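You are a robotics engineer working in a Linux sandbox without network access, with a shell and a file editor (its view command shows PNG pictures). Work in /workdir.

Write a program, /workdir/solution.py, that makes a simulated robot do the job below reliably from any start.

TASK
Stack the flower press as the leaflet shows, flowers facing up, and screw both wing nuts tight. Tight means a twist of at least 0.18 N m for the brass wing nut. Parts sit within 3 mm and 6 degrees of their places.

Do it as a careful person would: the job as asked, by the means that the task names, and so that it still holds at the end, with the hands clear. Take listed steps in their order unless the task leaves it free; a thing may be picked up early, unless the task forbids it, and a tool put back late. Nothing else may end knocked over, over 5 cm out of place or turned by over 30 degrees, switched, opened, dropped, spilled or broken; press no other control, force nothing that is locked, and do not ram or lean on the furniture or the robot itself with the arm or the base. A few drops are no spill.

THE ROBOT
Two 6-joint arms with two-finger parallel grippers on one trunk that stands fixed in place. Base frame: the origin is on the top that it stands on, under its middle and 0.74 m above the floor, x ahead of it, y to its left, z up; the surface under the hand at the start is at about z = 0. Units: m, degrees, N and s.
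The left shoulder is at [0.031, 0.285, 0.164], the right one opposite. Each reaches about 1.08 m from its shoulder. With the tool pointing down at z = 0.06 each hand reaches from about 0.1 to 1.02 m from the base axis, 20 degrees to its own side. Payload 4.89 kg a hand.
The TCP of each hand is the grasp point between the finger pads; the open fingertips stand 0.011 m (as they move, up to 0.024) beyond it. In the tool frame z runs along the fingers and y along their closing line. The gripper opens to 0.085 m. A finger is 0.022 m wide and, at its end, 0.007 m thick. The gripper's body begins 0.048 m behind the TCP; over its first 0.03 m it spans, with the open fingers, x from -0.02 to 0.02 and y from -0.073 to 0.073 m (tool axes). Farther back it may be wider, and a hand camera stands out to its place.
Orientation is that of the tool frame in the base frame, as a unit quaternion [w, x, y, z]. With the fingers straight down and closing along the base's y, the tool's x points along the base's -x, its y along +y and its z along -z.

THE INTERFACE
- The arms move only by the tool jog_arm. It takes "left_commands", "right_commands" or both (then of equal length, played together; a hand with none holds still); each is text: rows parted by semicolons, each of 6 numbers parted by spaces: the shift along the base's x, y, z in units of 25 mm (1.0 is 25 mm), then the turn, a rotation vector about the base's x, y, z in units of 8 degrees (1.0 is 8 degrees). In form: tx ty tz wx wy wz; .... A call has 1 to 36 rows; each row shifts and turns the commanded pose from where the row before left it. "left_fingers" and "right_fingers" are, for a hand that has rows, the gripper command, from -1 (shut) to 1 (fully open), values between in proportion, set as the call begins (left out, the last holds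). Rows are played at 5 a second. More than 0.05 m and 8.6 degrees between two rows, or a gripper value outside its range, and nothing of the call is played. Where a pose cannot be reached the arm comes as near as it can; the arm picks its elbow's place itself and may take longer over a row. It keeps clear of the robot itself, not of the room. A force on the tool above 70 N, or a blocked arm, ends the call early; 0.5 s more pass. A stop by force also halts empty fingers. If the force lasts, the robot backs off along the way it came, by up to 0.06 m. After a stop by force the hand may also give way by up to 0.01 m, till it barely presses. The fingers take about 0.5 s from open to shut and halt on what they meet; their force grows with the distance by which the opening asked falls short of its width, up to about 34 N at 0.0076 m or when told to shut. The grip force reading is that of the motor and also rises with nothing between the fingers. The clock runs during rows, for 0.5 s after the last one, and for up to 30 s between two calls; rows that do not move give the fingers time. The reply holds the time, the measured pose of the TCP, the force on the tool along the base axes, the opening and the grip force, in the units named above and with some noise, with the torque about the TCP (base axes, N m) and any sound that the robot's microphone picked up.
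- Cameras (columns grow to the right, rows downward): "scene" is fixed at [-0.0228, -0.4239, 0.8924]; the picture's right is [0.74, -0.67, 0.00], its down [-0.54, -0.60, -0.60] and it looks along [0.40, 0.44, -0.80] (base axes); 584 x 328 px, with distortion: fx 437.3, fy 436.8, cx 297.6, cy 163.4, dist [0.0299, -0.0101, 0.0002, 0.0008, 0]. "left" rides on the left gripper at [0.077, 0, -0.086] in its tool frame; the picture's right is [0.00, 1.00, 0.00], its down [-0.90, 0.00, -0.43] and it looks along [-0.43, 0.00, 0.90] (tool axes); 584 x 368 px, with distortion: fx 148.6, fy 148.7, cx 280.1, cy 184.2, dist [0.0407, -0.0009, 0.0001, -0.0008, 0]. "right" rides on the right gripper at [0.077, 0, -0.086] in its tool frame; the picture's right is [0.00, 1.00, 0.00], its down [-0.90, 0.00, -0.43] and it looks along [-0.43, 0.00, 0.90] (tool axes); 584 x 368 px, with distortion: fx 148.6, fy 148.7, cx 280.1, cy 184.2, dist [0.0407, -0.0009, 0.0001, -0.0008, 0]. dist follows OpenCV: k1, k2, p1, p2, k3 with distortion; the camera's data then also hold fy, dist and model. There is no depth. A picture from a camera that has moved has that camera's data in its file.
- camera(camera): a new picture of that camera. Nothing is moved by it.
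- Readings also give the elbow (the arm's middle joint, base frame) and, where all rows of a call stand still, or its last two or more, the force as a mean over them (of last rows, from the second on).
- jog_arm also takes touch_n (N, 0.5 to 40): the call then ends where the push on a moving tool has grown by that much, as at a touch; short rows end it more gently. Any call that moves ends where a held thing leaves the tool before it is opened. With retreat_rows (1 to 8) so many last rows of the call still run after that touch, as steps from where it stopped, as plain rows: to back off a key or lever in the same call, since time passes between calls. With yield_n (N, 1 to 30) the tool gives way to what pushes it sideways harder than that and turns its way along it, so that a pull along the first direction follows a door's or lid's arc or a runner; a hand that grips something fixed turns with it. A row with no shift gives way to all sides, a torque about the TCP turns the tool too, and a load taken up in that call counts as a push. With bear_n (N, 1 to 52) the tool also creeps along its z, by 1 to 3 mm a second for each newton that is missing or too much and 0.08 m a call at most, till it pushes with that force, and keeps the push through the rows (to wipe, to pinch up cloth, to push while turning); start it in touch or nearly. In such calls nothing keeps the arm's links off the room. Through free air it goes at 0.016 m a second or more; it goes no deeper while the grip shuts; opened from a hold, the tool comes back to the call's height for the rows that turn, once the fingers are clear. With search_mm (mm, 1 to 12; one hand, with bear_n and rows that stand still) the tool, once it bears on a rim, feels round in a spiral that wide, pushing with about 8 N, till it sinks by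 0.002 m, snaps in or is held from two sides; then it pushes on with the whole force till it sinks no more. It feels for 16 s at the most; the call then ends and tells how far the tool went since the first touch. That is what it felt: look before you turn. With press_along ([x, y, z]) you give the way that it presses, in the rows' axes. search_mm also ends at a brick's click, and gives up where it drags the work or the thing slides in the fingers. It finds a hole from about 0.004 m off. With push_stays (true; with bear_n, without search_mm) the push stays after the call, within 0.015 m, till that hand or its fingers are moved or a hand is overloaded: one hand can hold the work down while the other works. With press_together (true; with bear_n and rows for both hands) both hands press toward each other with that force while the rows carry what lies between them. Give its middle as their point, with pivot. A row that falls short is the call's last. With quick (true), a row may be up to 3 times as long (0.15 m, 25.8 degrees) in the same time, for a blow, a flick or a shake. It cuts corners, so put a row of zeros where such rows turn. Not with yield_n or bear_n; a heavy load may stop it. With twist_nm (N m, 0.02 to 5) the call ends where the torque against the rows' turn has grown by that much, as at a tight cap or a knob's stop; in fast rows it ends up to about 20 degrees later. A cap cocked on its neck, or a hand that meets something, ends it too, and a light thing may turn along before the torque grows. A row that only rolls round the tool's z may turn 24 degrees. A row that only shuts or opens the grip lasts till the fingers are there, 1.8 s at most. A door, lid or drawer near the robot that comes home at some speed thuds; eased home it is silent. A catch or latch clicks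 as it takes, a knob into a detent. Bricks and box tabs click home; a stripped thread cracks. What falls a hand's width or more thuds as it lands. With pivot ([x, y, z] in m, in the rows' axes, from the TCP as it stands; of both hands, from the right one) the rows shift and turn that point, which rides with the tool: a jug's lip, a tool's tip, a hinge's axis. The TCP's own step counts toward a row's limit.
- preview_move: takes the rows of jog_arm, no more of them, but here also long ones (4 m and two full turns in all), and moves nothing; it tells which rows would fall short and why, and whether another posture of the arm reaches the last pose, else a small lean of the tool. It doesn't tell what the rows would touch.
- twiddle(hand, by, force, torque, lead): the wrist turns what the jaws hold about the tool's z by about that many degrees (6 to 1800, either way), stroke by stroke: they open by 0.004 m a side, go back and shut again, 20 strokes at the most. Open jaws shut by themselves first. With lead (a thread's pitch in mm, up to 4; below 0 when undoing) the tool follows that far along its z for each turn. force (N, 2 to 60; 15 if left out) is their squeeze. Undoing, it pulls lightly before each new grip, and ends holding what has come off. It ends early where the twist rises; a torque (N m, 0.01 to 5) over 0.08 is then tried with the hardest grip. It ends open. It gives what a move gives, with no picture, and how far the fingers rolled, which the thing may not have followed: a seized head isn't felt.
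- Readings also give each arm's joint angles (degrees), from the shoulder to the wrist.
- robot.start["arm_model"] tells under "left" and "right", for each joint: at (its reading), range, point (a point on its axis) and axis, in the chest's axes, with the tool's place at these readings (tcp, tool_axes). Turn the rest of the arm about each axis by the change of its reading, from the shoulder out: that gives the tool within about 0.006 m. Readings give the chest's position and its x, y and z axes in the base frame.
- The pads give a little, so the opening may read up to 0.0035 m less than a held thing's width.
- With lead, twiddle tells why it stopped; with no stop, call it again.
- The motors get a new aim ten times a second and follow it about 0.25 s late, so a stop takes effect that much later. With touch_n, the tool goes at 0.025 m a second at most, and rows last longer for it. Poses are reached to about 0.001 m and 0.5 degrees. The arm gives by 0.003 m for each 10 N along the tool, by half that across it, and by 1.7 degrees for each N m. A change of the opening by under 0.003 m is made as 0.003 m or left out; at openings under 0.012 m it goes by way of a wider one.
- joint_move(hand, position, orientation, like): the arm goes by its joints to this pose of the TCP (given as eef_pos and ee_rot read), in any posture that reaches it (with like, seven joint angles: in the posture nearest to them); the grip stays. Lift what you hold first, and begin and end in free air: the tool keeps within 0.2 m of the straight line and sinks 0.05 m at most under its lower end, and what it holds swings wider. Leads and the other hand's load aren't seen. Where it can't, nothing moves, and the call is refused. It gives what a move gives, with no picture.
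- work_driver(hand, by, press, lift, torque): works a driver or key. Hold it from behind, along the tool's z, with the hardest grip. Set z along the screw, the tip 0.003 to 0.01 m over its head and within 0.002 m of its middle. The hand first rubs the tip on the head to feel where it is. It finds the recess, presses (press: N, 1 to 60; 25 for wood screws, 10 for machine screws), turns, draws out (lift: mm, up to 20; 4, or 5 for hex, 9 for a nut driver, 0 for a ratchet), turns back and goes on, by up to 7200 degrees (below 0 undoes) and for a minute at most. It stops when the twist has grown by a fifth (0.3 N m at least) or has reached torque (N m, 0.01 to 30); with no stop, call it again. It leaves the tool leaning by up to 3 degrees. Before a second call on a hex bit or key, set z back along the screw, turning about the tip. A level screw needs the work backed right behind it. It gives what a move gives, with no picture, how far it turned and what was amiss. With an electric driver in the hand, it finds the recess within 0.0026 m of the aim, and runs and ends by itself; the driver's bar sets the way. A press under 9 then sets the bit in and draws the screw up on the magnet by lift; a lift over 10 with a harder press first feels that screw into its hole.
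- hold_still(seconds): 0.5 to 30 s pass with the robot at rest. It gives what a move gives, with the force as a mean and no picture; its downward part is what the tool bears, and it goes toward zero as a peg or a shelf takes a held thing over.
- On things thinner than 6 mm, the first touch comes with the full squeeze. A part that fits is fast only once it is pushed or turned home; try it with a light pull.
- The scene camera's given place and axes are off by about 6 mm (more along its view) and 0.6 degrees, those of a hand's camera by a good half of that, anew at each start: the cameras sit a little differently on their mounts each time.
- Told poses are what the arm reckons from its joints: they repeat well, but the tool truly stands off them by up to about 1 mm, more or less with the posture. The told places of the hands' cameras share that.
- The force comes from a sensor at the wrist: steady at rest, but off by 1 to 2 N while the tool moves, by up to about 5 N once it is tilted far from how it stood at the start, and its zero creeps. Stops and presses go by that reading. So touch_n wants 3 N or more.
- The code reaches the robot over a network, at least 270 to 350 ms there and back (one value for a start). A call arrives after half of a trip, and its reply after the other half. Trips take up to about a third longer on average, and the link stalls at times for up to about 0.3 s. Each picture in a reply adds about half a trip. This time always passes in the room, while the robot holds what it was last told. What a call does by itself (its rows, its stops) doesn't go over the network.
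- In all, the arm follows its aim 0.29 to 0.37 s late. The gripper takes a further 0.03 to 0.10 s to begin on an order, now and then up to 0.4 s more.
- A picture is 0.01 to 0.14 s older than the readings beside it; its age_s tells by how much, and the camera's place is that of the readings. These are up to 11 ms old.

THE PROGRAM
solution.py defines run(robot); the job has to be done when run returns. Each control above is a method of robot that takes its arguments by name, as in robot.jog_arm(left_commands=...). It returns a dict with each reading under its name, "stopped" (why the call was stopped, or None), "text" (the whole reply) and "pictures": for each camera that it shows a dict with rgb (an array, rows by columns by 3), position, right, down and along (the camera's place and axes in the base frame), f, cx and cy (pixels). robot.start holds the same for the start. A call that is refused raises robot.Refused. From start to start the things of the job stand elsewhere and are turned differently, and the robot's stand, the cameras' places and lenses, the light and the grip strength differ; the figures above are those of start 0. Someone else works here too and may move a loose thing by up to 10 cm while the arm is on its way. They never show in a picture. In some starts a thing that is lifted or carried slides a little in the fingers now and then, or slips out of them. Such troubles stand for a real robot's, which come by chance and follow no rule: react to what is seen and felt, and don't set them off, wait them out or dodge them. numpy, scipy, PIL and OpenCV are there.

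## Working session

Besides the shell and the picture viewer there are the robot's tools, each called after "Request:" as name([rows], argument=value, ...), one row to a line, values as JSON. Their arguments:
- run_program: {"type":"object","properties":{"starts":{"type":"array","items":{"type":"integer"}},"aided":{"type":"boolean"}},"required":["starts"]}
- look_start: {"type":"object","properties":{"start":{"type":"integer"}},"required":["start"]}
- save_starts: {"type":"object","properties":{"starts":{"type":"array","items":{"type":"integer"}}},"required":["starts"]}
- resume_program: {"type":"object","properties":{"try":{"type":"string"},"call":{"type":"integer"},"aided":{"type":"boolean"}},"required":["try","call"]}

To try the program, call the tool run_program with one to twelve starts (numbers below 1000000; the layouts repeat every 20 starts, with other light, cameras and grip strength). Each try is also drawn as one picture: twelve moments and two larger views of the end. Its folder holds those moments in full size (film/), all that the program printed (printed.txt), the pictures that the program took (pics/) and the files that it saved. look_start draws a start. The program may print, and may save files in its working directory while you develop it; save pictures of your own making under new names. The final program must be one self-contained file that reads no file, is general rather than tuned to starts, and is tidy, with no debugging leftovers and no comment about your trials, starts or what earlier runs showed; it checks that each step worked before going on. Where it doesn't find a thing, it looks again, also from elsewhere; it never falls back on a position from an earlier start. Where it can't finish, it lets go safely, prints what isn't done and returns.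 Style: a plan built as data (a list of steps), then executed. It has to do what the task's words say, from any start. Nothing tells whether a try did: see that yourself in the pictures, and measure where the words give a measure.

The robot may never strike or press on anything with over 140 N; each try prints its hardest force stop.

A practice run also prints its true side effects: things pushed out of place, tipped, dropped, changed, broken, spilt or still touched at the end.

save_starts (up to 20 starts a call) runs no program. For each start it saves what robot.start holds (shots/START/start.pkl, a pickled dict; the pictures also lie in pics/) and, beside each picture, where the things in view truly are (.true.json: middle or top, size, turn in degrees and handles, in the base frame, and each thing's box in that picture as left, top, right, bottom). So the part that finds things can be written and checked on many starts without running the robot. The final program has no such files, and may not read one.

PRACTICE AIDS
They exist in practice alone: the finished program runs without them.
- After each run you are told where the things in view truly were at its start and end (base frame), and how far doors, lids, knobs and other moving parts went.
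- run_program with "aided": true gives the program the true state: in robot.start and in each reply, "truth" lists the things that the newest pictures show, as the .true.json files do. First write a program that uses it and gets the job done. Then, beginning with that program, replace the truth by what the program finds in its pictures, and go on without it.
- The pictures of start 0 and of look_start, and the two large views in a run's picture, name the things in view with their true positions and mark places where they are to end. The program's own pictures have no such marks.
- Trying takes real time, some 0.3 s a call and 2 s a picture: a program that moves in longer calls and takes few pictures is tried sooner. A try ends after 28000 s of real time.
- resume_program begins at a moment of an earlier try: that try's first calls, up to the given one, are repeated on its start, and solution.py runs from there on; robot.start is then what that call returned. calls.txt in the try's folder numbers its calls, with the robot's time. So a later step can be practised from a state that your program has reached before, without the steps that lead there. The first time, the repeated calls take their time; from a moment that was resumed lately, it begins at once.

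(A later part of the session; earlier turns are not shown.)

View /workdir/v/a.png

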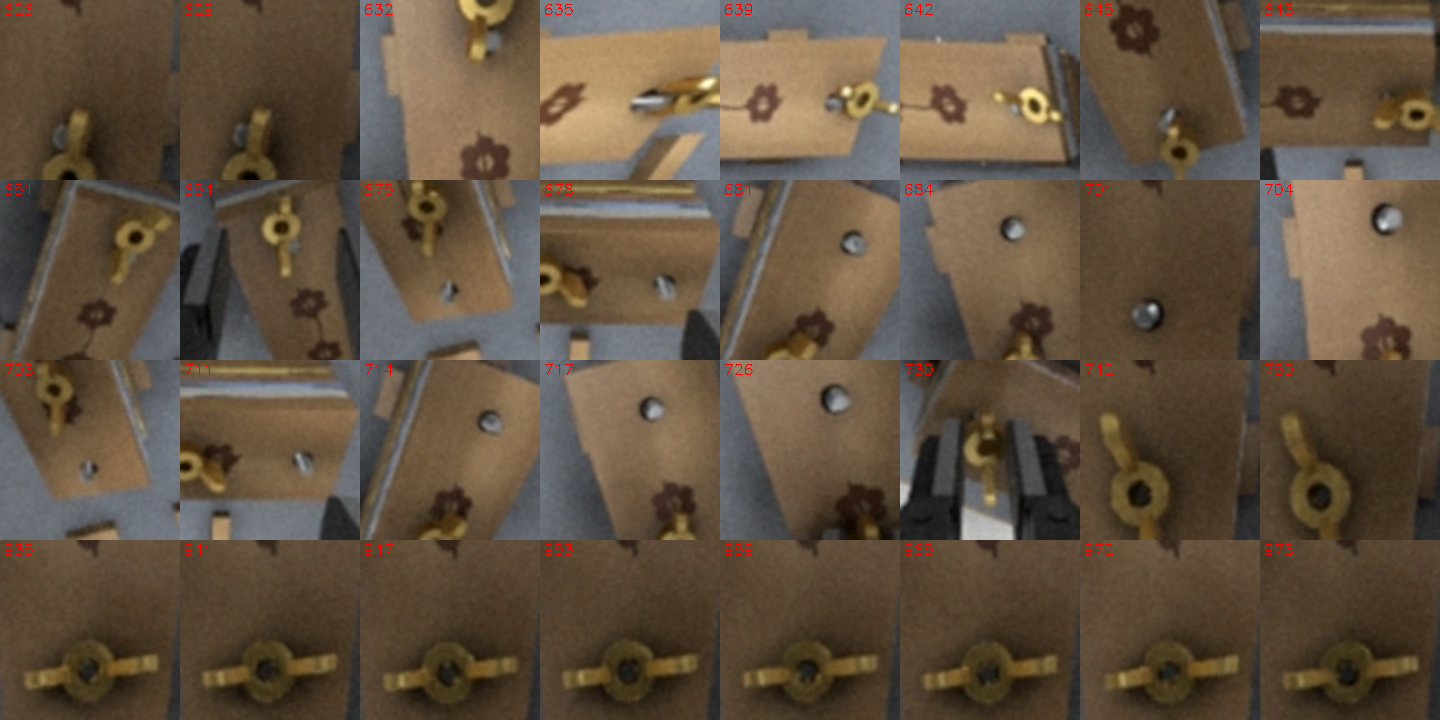

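```bash
cd /workdir; ls; ls dev; wc -l dev/p*.py
```

```text
__pycache__
dev
dev_ctx8_backup
pics
runs
shots
solution.py
start0
v
build.sh
debug.py
e1.py
e2.py
e3.py
final.py
full.py
lg.sh
lib0.py
mont.py
mounts.pkl
off.py
offnuts.pkl
p1_geom.py
p2_vision.py
p2a_search.py
p2b_nut.py
p3_hand.py
p3b_bench.py
p4_task.py
p5_run.py
res.py
resume.sh
solution_024.py
sub.py
t_any.py
t_brass.py
t_cal.py
t_col.py
t_find.py
t_first.py
t_gap.py
t_mc.py
t_near.py
t_nut.py
t_nutreg.py
t_plan.py
t_print.py
t_push.py
t_shape.py
t_shape2.py
x1.py
x10.py
x2.py
x3.py
x4.py
x5.py
x6.py
x7.py
x8.py
x9.py
xflip.py
  142 dev/p1_geom.py
  344 dev/p2_vision.py
  124 dev/p2a_search.py
  144 dev/p2b_nut.py
  155 dev/p3_hand.py
  249 dev/p3b_bench.py
  681 dev/p4_task.py
   52 dev/p5_run.py
 1891 total
```

```bash
cd /workdir; cat dev/p4_task.py
```

```text
TIGHT = 0.28  # N m, well over the 0.18 that is asked for
TRAVEL_HEIGHT, CARRYING_HEIGHT = 0.135, 0.17
CLEAR_OF_WINGS = 46 * MM
SQUEEZE = 8.5 * MM  # an opening that falls this far short of a thing's width gives the full grip
PARKING = downward(0.45, 0.24, 0.62)
SURVEYS = (((0.38, -0.17, 0.24, 0), (0.38, 0.05, 0.24, 0), (0.38, 0.27, 0.24, 0)),
           ((0.32, 0.25, 0.27, -40), (0.28, 0.03, 0.27, 0), (0.32, -0.2, 0.27, 40)),
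           ((0.30, -0.12, 0.26, 150), (0.34, 0.05, 0.28, 90), (0.30, 0.22, 0.26, 190)))
AROUND_BASE = ((0.05, 0.06, 0.14, 0), (0.08, 0, 0.13, 90), (0, 0.17, 0.13, 90),
               (0.02, -0.06, 0.15, 170), (0.04, -0.1, 0.13, 0), (0, -0.17, 0.13, -90),
               (0.08, 0, 0.13, -90))


def shows(plate, view, pose):
    """Which side of this plate the face at a pose is: "front", "back" or None."""
    colour, printed = face_of(view, pose)
    log("   face", plate.name, colour, printed)
    if colour is None:
        return None
    nearest = min(LAYERS, key=lambda other: tint_distance(colour, other.tint)).tint
    return {(BROWN, False): "back", (plate.tint, plate.printed): "front"}.get((nearest, printed))


@dataclass
class Sighting:
    """The pose of a plate's upper face, which side of it that is, and the views that show it."""
    pose: Pose
    side: str
    views: list


class Job:
    """What is known of the scene, and the steps that change it. Each step begins by looking,
    so that it can be taken again after a trouble."""

    def __init__(self, robot):
        self.hand, self.idle = Hand(robot, "right"), Hand(robot, "left")
        self.bench = None
        self.overview = []
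        self.places, self.homes = {}, {}
        self.stacked = [BASE]
        self.press_in_doubt = False
        self.bolts = []
        self.turned = {}  # by how many degrees the nut on each bolt has been screwed down
        self.brass = []
        self.loose_nut = None
        self.taken_from = None
        self.tried = []  # the grasps that have been chosen since the last good one

    @property
    def stack_top(self):
        return BOARD_TOP + sum(plate.thickness for plate in self.stacked)

    # Getting about.

    def travel(self, target, height=TRAVEL_HEIGHT, **options):
        """Goes up, across and down, and turns the hand only well away from the leaflet."""
        here, height = self.hand.pose, max(height, target.p[2])
        up, down = here.at_height(max(height, here.p[2])), target.at_height(height)
        across = [self.bench.off_leaflet(pose) for pose in (up, down)] if self.bench else []
        self.hand.move(up, *across, down, target, **options)

    def look_from(self, pose, **options):
        self.travel(pose, **options)
        self.hand.rest()
        return self.hand.look()

    def surveys(self):
        """Sets of views of the whole work area, each from other places than the one before."""
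        for stations in SURVEYS:
            yield [self.look_from(downward(*station), opening=FULL_OPENING) for station in stations]

    def within_reach(self, pose):
        """Whether the hand can come down to a pose. A leaning one has to leave the robot room."""
        if not self.hand.can_roll_to(pose):
            return False
        stations = [pose.at_height(CARRYING_HEIGHT), pose]
        return pose.tilt > 170 or self.hand.can_reach(
            *stations, *(station.shifted(-20 * MM * X) for station in reversed(stations)))

    def choose(self, grasps):
        """The best untried grasp for which the hand has the room and the arm the reach, or None."""
        best = None
        for grasp in grasps:
            if best and grasp.cost >= best.cost:
                break
            fitted = not any(map(grasp.resembles, self.tried)) and self.bench.fitted(grasp)
            if fitted and (not best or fitted.cost < best.cost) and self.within_reach(fitted.pose):
                best = fitted
        self.tried += [best] if best else []
        return best

    def nudge(self, body, yaw, distance):
        """Pushes a thing that leaves no room for a grasp. Returns the way that it was pushed."""
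        hand, push = self.hand, self.choose(self.bench.pushes(body, yaw, distance))
        if push is None:
            self.tried.clear()
            raise Trouble("there is no room for the fingers")
        way = push.pose.R[:, 1] * np.sign(push.pose.to_local(body.mean(axis=0))[1])
        self.travel(push.pose.at_height(TRAVEL_HEIGHT), opening=0)
        hand.move(push.pose.advanced(-25 * MM), touch_n=5)
        if hand.feel(push.pose.advanced(-1.5 * MM).p - hand.pose.p):
            hand.shift(2 * MM * Z)
        start = hand.pose.p
        hand.feel((distance + PUSH_GAP / 2) * way, force=6)
        pushed = hand.pose.p - start - PUSH_GAP / 2 * way
        log("nudged", push.pose, way, pushed / MM, hand.force)
        back = hand.pose.shifted(-5 * MM * way)
        hand.move(back, back.at_height(TRAVEL_HEIGHT))
        return pushed

    def take(self, grasp):
        """Feels the way to a grasp from just behind it, and shuts the jaws."""
        hand = self.hand
        hand.settle(grasp.pose.advanced(-15 * MM), 0.5 * MM)
        touched = hand.feel(grasp.pose.advanced(grasp.grounded * 4 * MM).p - hand.pose.p)
        log("   felt", touched, grasp.pose.to_local(hand.pose.p) / MM)
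        if touched and grasp.pose.to_local(hand.pose.p)[2] < -2.5 * MM:
            raise Trouble("the fingers met something on their way down")
        if touched:  # grounded fingers press a little, so that they cannot ride up on a wing
            hand.shift((1.5 if grasp.grounded else -2) * MM * grasp.pose.R[:, 2])
        elif not grasp.grounded:
            hand.settle(grasp.pose, 0.5 * MM)
        hand.grip(grasp.width - SQUEEZE)
        log("   took", grasp.width, hand.opening, grasp.grounded, grasp.pose.to_local(hand.pose.p) / MM, hand.force)
        if not hand.holds or not grasp.width - 5.5 * MM < hand.opening < grasp.opening - 6 * MM:
            raise Trouble("the jaws did not close on the part as expected")
        self.tried.clear()
        self.taken_from = hand.pose

    def let_go(self, opening):
        """Opens the jaws and lifts them off what they held."""
        self.taken_from = None
        self.hand.grip(opening)
        self.hand.move(self.hand.pose.shifted(22 * MM * Z))

    def recover(self):
        """Puts down what the hand holds where it was taken from, and raises the hand."""
        hand = self.hand
        hand.rest()
        if self.taken_from and hand.holds:
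            origin, self.taken_from = self.taken_from, None
            self.travel(origin.shifted(15 * MM * Z), height=CARRYING_HEIGHT)
            hand.feel(-15 * MM * Z)
        self.taken_from = None
        hand.grip(hand.opening + 12 * MM)
        hand.move(hand.pose.at_height(max(hand.pose.p[2], TRAVEL_HEIGHT + 15 * MM)))

    # Finding out where things are.

    def make_room(self):
        for hand, pose in ((self.idle, PARKING), (self.hand, downward(0.38, -0.17, 0.32))):
            hand.move(hand.pose.at_height(max(hand.pose.p[2], 0.36)), pose, opening=FULL_OPENING)

    def plates_seen(self, views, chart, plate, height):
        """Where the views show a plate whose upper face is at about a height, best first. The
        leaflet behind the kit shows the same parts, so a nearer place counts for more."""
        fits = []
        for guess in chart.plates(plate.tint, 4):
            view = min(views, key=lambda view: np.linalg.norm(view.camera().p - guess.p))
            pose, share = fit_plate([view], guess.at_height(height), plate.thickness, LEVEL)
            log("  candidate", plate.name, pose, share)
            with_base = plate is BASE or (not self.bench.on_leaflet(pose)
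                                          and np.linalg.norm(pose.p - self.bench.board.p) < 0.38)
            if share > 0.4 and with_base and shows(plate, view, pose) == "front":
                fits.append((share - 1.5 * pose.p[0], pose))
        return [pose for _, pose in sorted(fits, key=lambda fit: -fit[0])]

    def find_parts(self):
        for self.overview in self.surveys():
            chart = Map(self.overview, RISER_TOP + 8 * MM)
            for plate in (BASE, *LAYERS):
                height = (BOARD_TOP if plate is BASE else RISER_TOP) + plate.thickness
                seen = self.plates_seen(self.overview, chart, plate, height)
                if not seen:
                    break
                self.places[plate] = seen[0].at_height(height)
                self.bench = Bench(self.places[BASE])
            else:
                return
        raise Trouble(f"the {plate.name} is not in sight")

    def calibrate_camera(self):
        x, y, _ = self.places[BASE].p
        views = [self.look_from(downward(x + dx, y + dy, z, yaw), height=z)
                 for dx, dy, z, yaw in AROUND_BASE]
        plates = [(self.places[plate], plate.thickness) for plate in LAYERS]
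        poses, misfit = calibrate(views, plates, self.hand.mount)
        log("mount", self.hand.mount * 1000, misfit)
        if misfit > 0.3:
            self.hand.mount[:] = 0
            self.find_parts()
            raise Trouble("the camera's views do not agree")
        self.homes = dict(zip(LAYERS, poses))
        self.places.update(self.homes)
        self.overview += views
        base, _ = fit_plate(views, self.places[BASE], BASE.thickness, LEVEL, use=~ON_HOLE)
        self.place_press(base)

    def place_press(self, pose):
        """Notes where the press stands, given the pose of one of its layers."""
        base = flat_pose(*pose.p[:2], BOARD_TOP + BASE.thickness, 90 + wrap(pose.yaw - 90, 180))
        self.places[BASE] = base
        self.bolts = list(base.at_height(BOLT_TOP).to_world(np.outer((-1, 1), HOLE_OFFSET * X)))
        for plate in self.stacked:
            self.bench.blocks.pop(plate, None)
        self.bench.blocks[self.stacked[-1]] = base.at_height(self.stack_top), PLATE_SIZE
        for k, bolt in enumerate(self.bolts):
            self.bench.blocks["bolt", k] = Pose(bolt), (10 * MM, 10 * MM)

    def find_press_if_in_doubt(self):
        if self.press_in_doubt:
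            self.press_in_doubt = False
            self.place_press(self.sight_plate(self.stacked[-1]).pose)

    def view_of_bolt(self, place, turned=0):
        pose = self.hand.over(place, 0.115, self.places[BASE].yaw + turned)
        return self.look_from(pose, height=0.12, opening=FULL_OPENING)

    def measure_bolt(self, guess):
        """A bolt's tip, from two opposite sides so that the camera's errors cancel."""
        tips = [bolt_tip(self.view_of_bolt(guess, turned), guess) for turned in (0, -180)]
        log("bolt", tips)
        if any(tip is None for tip in tips) or np.linalg.norm(tips[0] - tips[1]) > 2.5 * MM:
            self.press_in_doubt = True
            raise Trouble("a bolt's tip cannot be made out")
        return np.mean(tips, axis=0)

    def map_bench(self):
        self.find_press_if_in_doubt()
        one, other = (self.measure_bolt(guess) for guess in self.bolts)
        if abs(np.linalg.norm(other - one) - 2 * HOLE_OFFSET) > 1.5 * MM:
            raise Trouble("the bolts are not as far apart as the holes")
        base = Pose((one + other) / 2, turn(Z, heading(other - one)))
        self.bench = Bench(base)
        self.place_press(base)
        self.bench.leaflet = find_leaflet(self.overview, self.bench.edge)
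        for side in (-1, 1):
            cleats = self.places[BASE] @ Pose(side * (PLATE_WIDTH + CLEAT_DEPTH) / 2 * Y)
            self.bench.blocks["cleats", side] = cleats, (PLATE_LENGTH, CLEAT_DEPTH)
        for plate, side in itertools.product(LAYERS, (-1, 1)):
            riser = self.places[plate].at_height(RISER_TOP) @ Pose(side * RISER_OFFSET * X)
            self.bench.blocks[plate, side] = riser, RISER_SIZE
            self.bench.blocks[plate] = self.places[plate], PLATE_SIZE
        log("STATE", self.hand.mount * 1000, self.bolts, self.places[BASE])

    # Stacking.

    def plate_guesses(self, plate):
        yield self.places[plate]
        for views in self.surveys():
            for _, pose in search(PlateSearch.anywhere, views, plate, self.bench)[:3]:
                yield pose

    def levelled(self, plate, pose):
        """A plate's measured pose, put right if it plainly lies flat on something known."""
        for level in (self.stack_top, RISER_TOP, BOARD_TOP, 0):
            if pose.tilt < 2.5 and abs(pose.p[2] - plate.thickness - level) < 2.5 * MM:
                return flat_pose(*pose.p[:2], level + plate.thickness, pose.yaw)
        return pose

    def view_of_plate(self, place, turned=0):
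        height = max(TRAVEL_HEIGHT, place.p[2] + 75 * MM)
        pose = downward(*place.p[:2], height, 60 + wrap(place.yaw - 60, 180) + turned)
        return self.look_from(self.bench.off_leaflet(pose), opening=PLATE_WIDTH + 10 * MM)

    def sight_near(self, plate, guess):
        """Looks at a place from several sides. Returns the sighting of a plate there, or None."""
        for enough in (1.05, 0.8):
            views = [self.view_of_plate(guess, turned) for turned in (-70, 0)]
            pose, share = fit_plate(views, guess, plate.thickness, FREE)
            log("sight", plate.name, pose, share)
            if share > 0.85 and pose.tilt < 3 and shows(plate, views[-1], pose) == "front":
                return Sighting(self.levelled(plate, pose), "front", views)
            views.append(self.view_of_plate(guess, 80))
            fits = search(PlateSearch.near, views, plate, self.bench, guess)
            log("sight+", plate.name, fits[:1], plate_truth(self.hand.robot, plate))
            if not fits:
                break
            merit, guess = fits[0]
            side = shows(plate, max(views, key=lambda view: view.facing(guess)), guess)
            if side and merit > enough:
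                return Sighting(self.levelled(plate, guess), side, views)
        return None

    def sight_plate(self, plate):
        """Looks for a plate where it was last, and then everywhere."""
        for guess in self.plate_guesses(plate):
            sighting = self.sight_near(plate, guess)
            if sighting:
                self.places[plate] = sighting.pose
                return sighting
        raise Trouble(f"the {plate.name} is not in sight")

    def pick_plate(self, plate, sighting, grasp):
        """Takes a plate squarely across its long edges. Returns its pose in the tool frame."""
        pose = sighting.pose
        close = self.look_from(grasp.pose.advanced(-15 * MM).shifted(15 * MM * Z))
        _, share = fit_plate([close], pose, plate.thickness, FREE, CLOSE_REACHES)
        seen, _ = fit_plate([*sighting.views, close], pose, plate.thickness, FREE)
        log("close", seen, share)
        if share < 0.6 or np.linalg.norm(seen.p - pose.p) > 4 * MM:
            raise Trouble(f"the {plate.name} is no longer where it was")
        seen = self.levelled(plate, seen)
        self.take(replace(grasp, pose=seen @ pose.inverse() @ grasp.pose))
< truncated lines 308-407 >
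....T)[1]
            log("held", slid / MM, to_rotvec(now.R @ held.R.T), share, self.hand.opening)
            if share < 0.5 or not self.hand.holds:
                break
            if abs(pitch) < 4 and abs(slid[2]) < 6 * MM:
                return held.shifted(slid[0] * X)
            held = Pose(now.p * [1, 0, 1], turn(Y, pitch) @ held.R)
        raise Trouble(f"the {plate.name} is not held as it should be")

    def lower_plate(self, plate, held, seat):
        hand = self.hand
        on_tips = seat.at_height(BOLT_TOP + plate.thickness) @ held.inverse()
        end = (seat @ held.inverse()).p[2]
        hand.settle(on_tips.shifted(5 * MM * Z))
        log("settled", (hand.pose.p - on_tips.p) / MM, to_rotvec(hand.pose.R @ on_tips.R.T))
        touched = hand.feel((end - 8 * MM - hand.pose.p[2]) * Z, force=5)
        log("down", touched, (hand.pose.p - on_tips.at_height(end).p) / MM, hand.force, hand.torque)
        if hand.pose.p[2] > end + 5 * MM:
            hand.jog([np.zeros(6)] * 3, bear_n=8, search_mm=4)
            log("searched", (hand.pose.p - on_tips.at_height(end).p) / MM, hand.force, hand.torque)
        if not touched or hand.pose.p[2] > on_tips.p[2] - 10 * MM:
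            self.press_in_doubt = True
            raise Trouble(f"the {plate.name} does not go over the bolts")
        self.let_go(PLATE_WIDTH + 10 * MM)
        self.places[plate] = seat

    def lies_on(self, plate, seat):
        """Whether a plate is seen to lie flat and face up in its place on the stack."""
        if np.linalg.norm(self.places[plate].p - seat.p) > 10 * MM:
            return False
        view = self.view_of_plate(seat)
        pose, share = fit_plate([view], seat, plate.thickness, RESTING, CLOSE_REACHES, use=~ON_HOLE)
        log("lies on", (pose.p - seat.p) / MM, pose.yaw, share)
        in_place = np.linalg.norm(pose.p - seat.p) < 2.5 * MM and abs(pose.yaw - seat.yaw) < 3
        return share > 0.75 and in_place and shows(plate, view, pose) == "front"

    def stack(self, plate):
        self.find_press_if_in_doubt()
        seat = self.places[BASE].at_height(self.stack_top + plate.thickness)
        if not self.lies_on(plate, seat):
            self.lower_plate(plate, self.hover_plate(plate, self.fetch_plate(plate), seat), seat)
            if not self.lies_on(plate, seat):
                raise Trouble(f"the {plate.name} does not lie flat on the stack")
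        self.stacked.append(plate)
        self.place_press(seat)

    # The wing nuts.

    def nut_guesses(self):
        if self.loose_nut is not None:
            yield self.loose_nut
        for views in self.surveys():
            self.bench.mark_nuts([])
            spots = Map(views, 7 * MM, self.bench).brass_spots()
            self.brass = [spot for spot in spots if self.bench.leaflet.to_local(spot)[0] < 0
                          and all(math.dist(spot, self.bolts[k]) > 35 * MM for k in self.turned)]
            log("brass", spots, self.brass)
            while self.brass:
                yield self.brass.pop(0)

    def views_of_nut(self, place):
        """Three views of a place, from the sides on which least is in the way."""
        bench, height = self.bench, max(0.11, place[2] + 50 * MM)
        around = place + [15 * MM * turn(Z, angle)[0] for angle in range(0, 360, 30)]
        poses = [bench.off_leaflet(downward(*place[:2], height, bench.board.yaw + yaw))
                 for yaw in (70, 0, -70, 115, 165, -105)]
        poses = sorted(filter(self.hand.can_roll_to, poses),
                       key=lambda pose: bench.hides(around, pose.to_world(CAMERA_PLACE)).sum() // 2)
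        return [self.look_from(pose, height=height, opening=FULL_OPENING) for pose in poses[:3]]

    def sight_nut(self):
        """The pose of a loose nut; searches for one if there is need."""
        for guess in self.nut_guesses():
            nut, overlap = find_nut(self.views_of_nut(guess), guess, self.bench)
            log("nut", nut and nutinfo(nut), overlap, nut_truth(self.hand.robot))
            if overlap > 0.66 and self.bench.leaflet.to_local(nut.p)[0] < 5 * MM:
                self.loose_nut = nut.to_world(NUT_MIDDLE)
                self.bench.mark_nuts([])
                nut = self.bench.settled(nut)
                self.brass = [spot for spot in self.brass if spot[2] < self.stack_top
                              and np.linalg.norm(spot - self.loose_nut) > 25 * MM]
                self.bench.mark_nuts(self.brass)
                return nut
        raise Trouble("no loose wing nut is in sight")

    def pick_nut(self, nut):
        """Takes a nut as best it can. Returns its pose in the tool frame, and whether the
        opening bears that pose out."""
        grasp = self.choose(nut_grasps(nut))
        if grasp is None:
            self.loose_nut += self.nudge(nut.to_world(NUT_POINTS), self.bench.board.yaw, 30 * MM)
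            raise Trouble("the nut had to be pushed clear")
        log("grasp", grasp.width, lean_and_yaw(grasp.pose.R), grasp.pose.p, grasp.grounded)
        view = self.look_from(grasp.pose.advanced(-15 * MM).shifted(10 * MM * Z),
                              opening=max(grasp.opening, 36 * MM))
        seen, overlap = fit_nut([Patch(view, nut.to_world(NUT_MIDDLE), self.bench)], nut, RESTING)
        log("close", (seen.p - nut.p) / MM, nut_angle(seen, nut), overlap)
        in_sight = self.bench.hides(nut.to_world(NUT_POINTS), view.camera().p).mean() < 0.25
        if in_sight and (overlap < 0.55 or np.linalg.norm(seen.p - nut.p) > 3 * MM):
            raise Trouble("the nut is no longer where it was")
        self.hand.grip(grasp.opening)
        self.take(grasp)
        line = X if grasp.width > 32 * MM else Z if grasp.width > 17 * MM else Y
        held = squared_up(self.hand.pose.inverse() @ nut, line, 9.3 * MM * Z)
        return held, abs(self.hand.opening - grasp.width) < 2.5 * MM

    def nut_in_hand(self, held):
        """How the nut is seen to lie in the fingers."""
        self.hand.rest()
        view = self.hand.look()
        expected = view.tool @ held
        patch = Patch(view, expected.to_world(NUT_MIDDLE), self.bench)
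        seen, overlap = fit_nut([patch], expected, IN_HAND)
        seen = view.tool.inverse() @ seen
        log("in hand", (seen.to_world(NUT_MIDDLE) - held.to_world(NUT_MIDDLE)) / MM, to_rotvec(seen.R @ held.R.T), overlap, self.hand.opening, nut_truth(self.hand.robot))
        if overlap < 0.45:
            raise Trouble("the nut is not held as it should be")
        return seen

    def set_down(self, held, axes, place):
        """Sets the held nut down at a place, with the tool in an orientation."""
        hand = self.hand
        nut = Pose(np.zeros(3), axes) @ held
        offset = np.append(nut.to_world(NUT_MIDDLE / 2)[:2], nut.to_world(NUT_POINTS)[:, 2].min())
        pose = Pose(place - offset, axes)
        self.travel(downward(*pose.p[:2], 0.15, lean_and_yaw(axes)[1]))
        hand.move(pose.at_height(0.15), pose.shifted(12 * MM * Z))
        if not hand.holds:
            raise Trouble("the nut is no longer in the fingers")
        width = hand.opening
        hand.feel(pose.p - 4 * MM * Z - hand.pose.p, force=3)
        log("set down", hand.stopped, (hand.pose.p - pose.p) / MM, hand.opening, hand.force)
        self.let_go(width + 14 * MM)
        hand.move(hand.pose.at_height(0.15), downward(*hand.pose.p[:2], 0.15, hand.yaw))
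        self.loose_nut = place + NUT_MIDDLE

    def stand_up(self, held):
        """Stands the held nut on the press, near enough to its end for the hand to hang over."""
        base, axis = self.places[BASE], held.R[:, 2]
        place = base.at_height(self.stack_top).to_world(20 * MM * X)
        lean = turn(Y, min(angle_between(axis, -Z), MOST_LEAN)) @ DOWN @ turn(Z, -heading(axis))
        options = [turn(Z, base.yaw + way) @ lean for way in (-10, -50)]
        axes = next(R for R in options if self.hand.can_roll_to(Pose(place, R)))
        self.set_down(held, axes, place)

    def lay_down(self, held):
        """Lays the held nut on a free part of the board, with its wings toward the robot.
        One that would stand on its wings is leaned so that it topples."""
        hand, board, nut = self.hand, self.bench.board, self.hand.pose @ held
        leans = (-20, 20) if nut.tilt > 150 else (0,)
        axes = min((turn(nut.R[:, 0], lean) @ hand.pose.R for lean in leans), key=lambda R: R[2, 2])
        places = board.to_world([[0.06, y, 0] for y in (-0.155, 0.155, -0.24, 0.24)])
        place = min(places, key=lambda place: np.linalg.norm(place - hand.pose.p)
                    + sum(np.linalg.norm(place - spot) < 70 * MM for spot in self.brass))
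        options = [turn(Z, yaw) @ axes for yaw in range(0, 360, 15)]
        axes = min((R for R in options if hand.can_roll_to(Pose(place, R))),
                   key=lambda R: R @ held.R[:, 2] @ board.R[:, 0])
        self.set_down(held, axes, place)

    def start_thread(self, k, held):
        """Sets the held nut on a bolt and gives it its first turn. Returns whether it took."""
        hand, bolt = self.hand, self.bolts[k]
        on_tip = downward(0, 0, 0, hand.free_yaw(bolt) + 150)
        on_tip = on_tip.shifted(bolt - on_tip.to_world(held.p))
        before = self.nut_in_hand(held)
        self.travel(on_tip.shifted(10 * MM * Z))
        slid = self.nut_in_hand(held).to_world(NUT_MIDDLE) - before.to_world(NUT_MIDDLE)
        if np.linalg.norm(slid) > 1.2 * MM:
            return False
        hand.settle(on_tip.shifted(2 * MM * Z))
        log("over bolt", (hand.pose.p - on_tip.p) / MM)
        hand.feel(-7 * MM * Z)
        log("on bolt", (hand.pose.p - on_tip.p) / MM, hand.force)
        if on_tip.p[2] - hand.pose.p[2] < MM:
            hand.jog([np.zeros(6)] * 3, bear_n=6, search_mm=4)
            log("searched", (hand.pose.p - on_tip.p) / MM, hand.force)
            if on_tip.p[2] - hand.pose.p[2] < MM:
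                return False
        start = hand.yaw
        free = hand.roll(-300, stride=15, bear_n=5, twist_nm=0.2)
        log("first turn", free, start - hand.yaw, (hand.pose.p - on_tip.p) / MM, hand.force, hand.torque)
        if not free:
            hand.roll(start - hand.yaw + 15, stride=15)
            return False
        self.turned[k], self.loose_nut = start - hand.yaw, None
        self.let_go(CLEAR_OF_WINGS)
        return True

    def nut_on(self, k):
        """The pose of the nut that sits on a bolt, or None."""
        left = max(BOLT_TOP - 2 * MM - THREAD_PITCH * self.turned.get(k, 0) / 360, self.stack_top)
        trials = [flat_pose(*self.bolts[k][:2], left, yaw) for yaw in range(0, 180, 10)]
        patch = Patch(self.view_of_bolt(self.bolts[k]), trials[0].to_world(NUT_MIDDLE), self.bench)
        nut, overlap = fit_nut([patch], max(trials, key=patch.overlap), RESTING)
        log("on bolt?", k, (nut.p - self.bolts[k]) / MM, nut.yaw, overlap, nut_truth(self.hand.robot))
        return nut if overlap > 0.55 and np.linalg.norm(nut.p - trials[0].p) < 3 * MM else None

    def put_nut_on(self, k):
        """Brings a loose nut onto a bolt, changing the grip on it as often as that takes."""
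        self.turned.pop(k, None)
        self.bolts[k] = self.measure_bolt(self.bolts[k])
        for _ in range(6):
            held, certain = self.pick_nut(self.sight_nut())
            by_boss = certain and 12 * MM < self.hand.opening < 16.5 * MM
            straight = angle_between(held.R[:, 2], -Z) < 3 and abs(held.p[0]) < 2 * MM
            if by_boss and straight and self.start_thread(k, held):
                return
            (self.stand_up if certain and can_stand_up(held.R[:, 2]) else self.lay_down)(held)
        raise Trouble("the nut does not go onto its bolt")

    def last_degrees(self, zero):
        """Turns on in small steps until the nut is tight or the wrist's range ends. Returns the
        twist, if most of it is still there a moment later."""
        hand, twist = self.hand, 0.0
        while twist < TIGHT and hand.yaw > hand.free_yaw(hand.pose.p) - 155:
            hand.jog([[0, 0, 0, 0, 0, -5], np.zeros(6), np.zeros(6)])
            twist = hand.torque[2] - zero
            log("   creep", twist, hand.yaw, hand.opening)
            if twist >= TIGHT:
                hand.rest()
                log("   rested", hand.torque[2] - zero)
                twist = min(twist, 2 * (hand.torque[2] - zero))
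        return twist

    def tighten(self, k, nut, seated):
        """Screws a nut down in half turns, with a new grip on its boss for each."""
        hand, wings = self.hand, nut.yaw
        middle = hand.free_yaw(nut.p)
        height = self.stack_top + 3 * MM + tip_reach(2 * BOSS_RADIUS)
        for stroke in range(24):
            start = middle + 70 + wrap(wings - middle - 70, 180)
            pose = downward(*self.bolts[k][:2], height, start)
            if stroke == 0:
                self.travel(pose.at_height(0.125), height=0.125, opening=CLEAR_OF_WINGS)
                hand.move(pose, touch_n=5)
            else:
                hand.roll(start - hand.yaw, stride=22.5)
            hand.settle(pose, 0.9 * MM)
            zero = hand.torque[2]
            hand.grip(0)
            if not 11 * MM < hand.opening < 17 * MM:
                raise Trouble("the jaws did not close on the nut's boss")
            seated = seated or not hand.roll(middle - 25 - hand.yaw, sink=0.7 * THREAD_PITCH,
                                             stride=15, twist_nm=0.14)
            twist = self.last_degrees(zero) if seated else 0.0
            log("stroke", stroke, start - hand.yaw, (hand.pose.p - pose.p) / MM, hand.opening, hand.force, hand.torque[2] - zero)
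            self.turned[k] += start - hand.yaw
            hand.grip(CLEAR_OF_WINGS)
            if twist >= TIGHT:
                hand.move(hand.pose.at_height(TRAVEL_HEIGHT))
                print(f"nut {k + 1}: {twist:.2f} N m after {self.turned[k] / 360:.1f} turns")
                return
            wings, seated = hand.yaw, twist > 0.12
        raise Trouble("the nut turns without getting tight")

    def screw_on(self, k):
        self.find_press_if_in_doubt()
        nut = self.nut_on(k) if k in self.turned else None
        if nut is None:
            self.put_nut_on(k)
            nut = self.nut_on(k)
        if nut is None:
            raise Trouble("the nut did not stay on its bolt")
        self.bench.blocks["wings", k] = Pose(self.bolts[k] + 11 * MM * Z), (36 * MM, 36 * MM)
        self.tighten(k, nut, seated=False)

    def check_nut(self, k):
        """Sees that a nut is on its bolt and has run down far enough, and tries it again."""
        nut = self.nut_on(k)
        if nut is None or THREAD_PITCH * self.turned[k] / 360 < BOLT_TOP - self.stack_top - 4 * MM:
            raise Trouble("the nut is not down on the press")
        self.tighten(k, nut, seated=True)

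    def withdraw(self):
        self.hand.move(self.hand.pose.at_height(0.26), opening=FULL_OPENING)
```

```bash
cd /workdir; sed -n 305,410p dev/p4_task.py; cat dev/p5_run.py
```

```text
            raise Trouble(f"the {plate.name} is no longer where it was")
        seen = self.levelled(plate, seen)
        self.take(replace(grasp, pose=seen @ pose.inverse() @ grasp.pose))
        held = Pose(self.hand.pose.to_local(seen.p) * [1, 0, 1], DOWN)
        self.unthread(held)
        return held

    def unthread(self, held):
        """If a hole of the held plate is on a bolt, levels the plate so that it cannot jam."""
        pose, holes = self.hand.pose @ held, np.outer((-1, 1), HOLE_OFFSET * X)
        for hole, bolt in itertools.product(holes, self.bolts):
            place = pose.to_world(hole)
            if np.linalg.norm((place - bolt)[:2]) < 6 * MM:
                level = flat_pose(*place[:2], pose.to_world(holes)[:, 2].max() + 3 * MM, pose.yaw)
                self.hand.move(level @ Pose(-hole) @ held.inverse(), stride=8 * MM)
                log("unthreaded", self.hand.force)
                return

    def put_back(self, plate, sighting, grasp):
        """Takes a plate that lies awkwardly as best it can, and lays it on its risers again."""
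        hand, thickness = self.hand, plate.thickness
        held = grasp.pose.inverse() @ sighting.pose
        if grasp.width == thickness:
            held = squared_up(held, Z, held.inverse().to_world(15 * MM * Z) * Y - thickness / 2 * Z)
            held = held if sighting.side == "front" else other_face(held, thickness)
        opening = grasp.opening + 6 * MM
        tools = (pose @ held.inverse() for pose in touchdowns(self.homes[plate], thickness))
        tool = next((tool for tool in tools if tool.tilt > 134
                     and self.bench.clearance(tool.to_world(hand_points(opening)), 2 * MM).min() > 0
                     and self.within_reach(tool)), None)
        if tool is None:
            return
        log("put back", grasp.width, grasp.opening, held, lean_and_yaw(grasp.pose.R), grasp.pose.p, grasp.grounded, "to", lean_and_yaw(tool.R), tool @ held)
        self.travel(grasp.pose.advanced(-45 * MM), opening=grasp.opening)
        hand.move(grasp.pose.advanced(-15 * MM), touch_n=5)
        self.take(grasp)
        self.unthread(held)
        self.travel(tool.shifted(15 * MM * Z), height=CARRYING_HEIGHT)
        hand.feel(-22 * MM * Z, force=3)
        log("laid", hand.stopped, (hand.pose.p - tool.p) / MM, hand.opening, hand.force)
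        self.taken_from, self.places[plate] = None, self.homes[plate]
        hand.grip(opening)
        hand.move(hand.pose.advanced(-40 * MM), stride=10 * MM)

    def turn_over(self, plate, held):
        """The idle hand takes the held plate by its end, rolls it over and hands it back."""
        hand, other = self.hand, self.idle
        face = flat_pose(self.bench.board.p[0], -0.03, 0.18, 90) @ Pose(np.zeros(3), turn(Y, -45))
        giving = face @ held.inverse()
        reach = PLATE_LENGTH / 2 - 28 * MM + tip_reach(PLATE_WIDTH)
        taking = face @ Pose(np.array([reach, 0, -plate.thickness / 2]), turn(Y, -90))
        rolled = taking @ Pose(np.zeros(3), turn(Z, 180))
        wide, tight = PLATE_WIDTH + 20 * MM, PLATE_WIDTH - SQUEEZE
        self.travel(giving, height=0.2)
        try:
            other.move(taking.advanced(-0.15), taking.advanced(-45 * MM), opening=wide)
            other.move(taking, touch_n=6)
            other.grip(tight)
            log("handover", other.opening, other.force, hand.force)
            if not other.holds:
                raise Trouble(f"the other hand did not get the {plate.name}")
            hand.grip(wide)
            hand.move(giving.advanced(-60 * MM))
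            other.move(rolled)
            seen, share = fit_plate([hand.look()], face, plate.thickness, FREE)
            log("rolled", face.to_local(seen.p) / MM, to_rotvec(face.R.T @ seen.R), share)
            giving = (seen if share > 0.5 else face) @ held.inverse().advanced(MM)
            hand.move(giving.advanced(-20 * MM))
            hand.move(giving, touch_n=6)
            hand.grip(tight)
            log("handback", hand.opening, other.force, hand.force)
        finally:
            other.grip(wide)
            other.move(other.pose.advanced(-0.15), PARKING)

    def fetch_plate(self, plate):
        """Gets a plate into the hand, square and front up. Returns its pose in the tool frame."""
        self.bench.blocks.pop(plate, None)
        for _ in range(4):
            sighting = self.sight_plate(plate)
            pose = sighting.pose
            grasp = self.choose(plate_grasps(pose, plate.thickness))
            if grasp is None:
                body = pose.to_world(plate_points(plate.thickness))
                self.places[plate] = pose.shifted(self.nudge(body, pose.yaw, 50 * MM))
            elif grasp.square:
                held = self.pick_plate(plate, sighting, grasp)
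                if sighting.side == "back":
                    self.turn_over(plate, held)
                return held
            else:
                self.put_back(plate, sighting, grasp)
        raise Trouble(f"the {plate.name} cannot be taken squarely")

    def hover_plate(self, plate, held, seat):
        """Brings the plate over the bolts, allowing for how it is seen to lie in the fingers."""
        hover = seat.at_height(BOLT_TOP + plate.thickness + 14 * MM)
        for _ in range(4):
            pose = hover @ held.inverse()
            view = self.look_from(pose, height=pose.p[2] + 6 * MM)
            seen, share = fit_plate([view], view.tool @ held, plate.thickness, FREE)
            now = view.tool.inverse() @ seen
            slid, pitch = now.p - held.p, to_rotvec(now.R @ held.R.T)[1]
            log("held", slid / MM, to_rotvec(now.R @ held.R.T), share, self.hand.opening)
            if share < 0.5 or not self.hand.holds:
                break


@dataclass
class Step:
    """A method of Job with its arguments."""
    name: str
    action: Callable
    arguments: tuple = ()


PLAN = [
    Step("make room", Job.make_room),
    Step("find the parts", Job.find_parts),
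    Step("calibrate the hand's camera", Job.calibrate_camera),
    Step("measure the bolts and the leaflet", Job.map_bench),
    *(Step(f"stack the {plate.name}", Job.stack, (plate,)) for plate in LAYERS),
    Step("screw the first wing nut tight", Job.screw_on, (0,)),
    Step("screw the second wing nut tight", Job.screw_on, (1,)),
    Step("check the second wing nut", Job.check_nut, (1,)),
    Step("check the first wing nut", Job.check_nut, (0,)),
    Step("take the hand away", Job.withdraw),
]
ATTEMPTS = 12


def succeeds(robot, name, action, *arguments):
    """Whether an action goes through. Numbers that defeat a fit are one more trouble."""
    try:
        action(*arguments)
        return True
    except (Trouble, robot.Refused, ValueError, cv2.error) as trouble:
        print(f"{name}: {trouble}")
        log("TROUBLE", name, trouble)
        return False


def execute(robot, job, plan):
    """Takes the steps in their order, each until it has worked. Returns those left undone."""
    for index, step in enumerate(plan):
        for _ in range(ATTEMPTS):
            log("STEP", step.name, robot.clock)
            if succeeds(robot, step.name, step.action, job, *step.arguments):
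                break
            succeeds(robot, "let go safely", job.recover)
        else:
            return plan[index:]
    return []


def run(robot):
    undone = execute(robot, Job(robot), PLAN)
    print("Not done: " + "; ".join(step.name for step in undone) if undone else "Done.")
```

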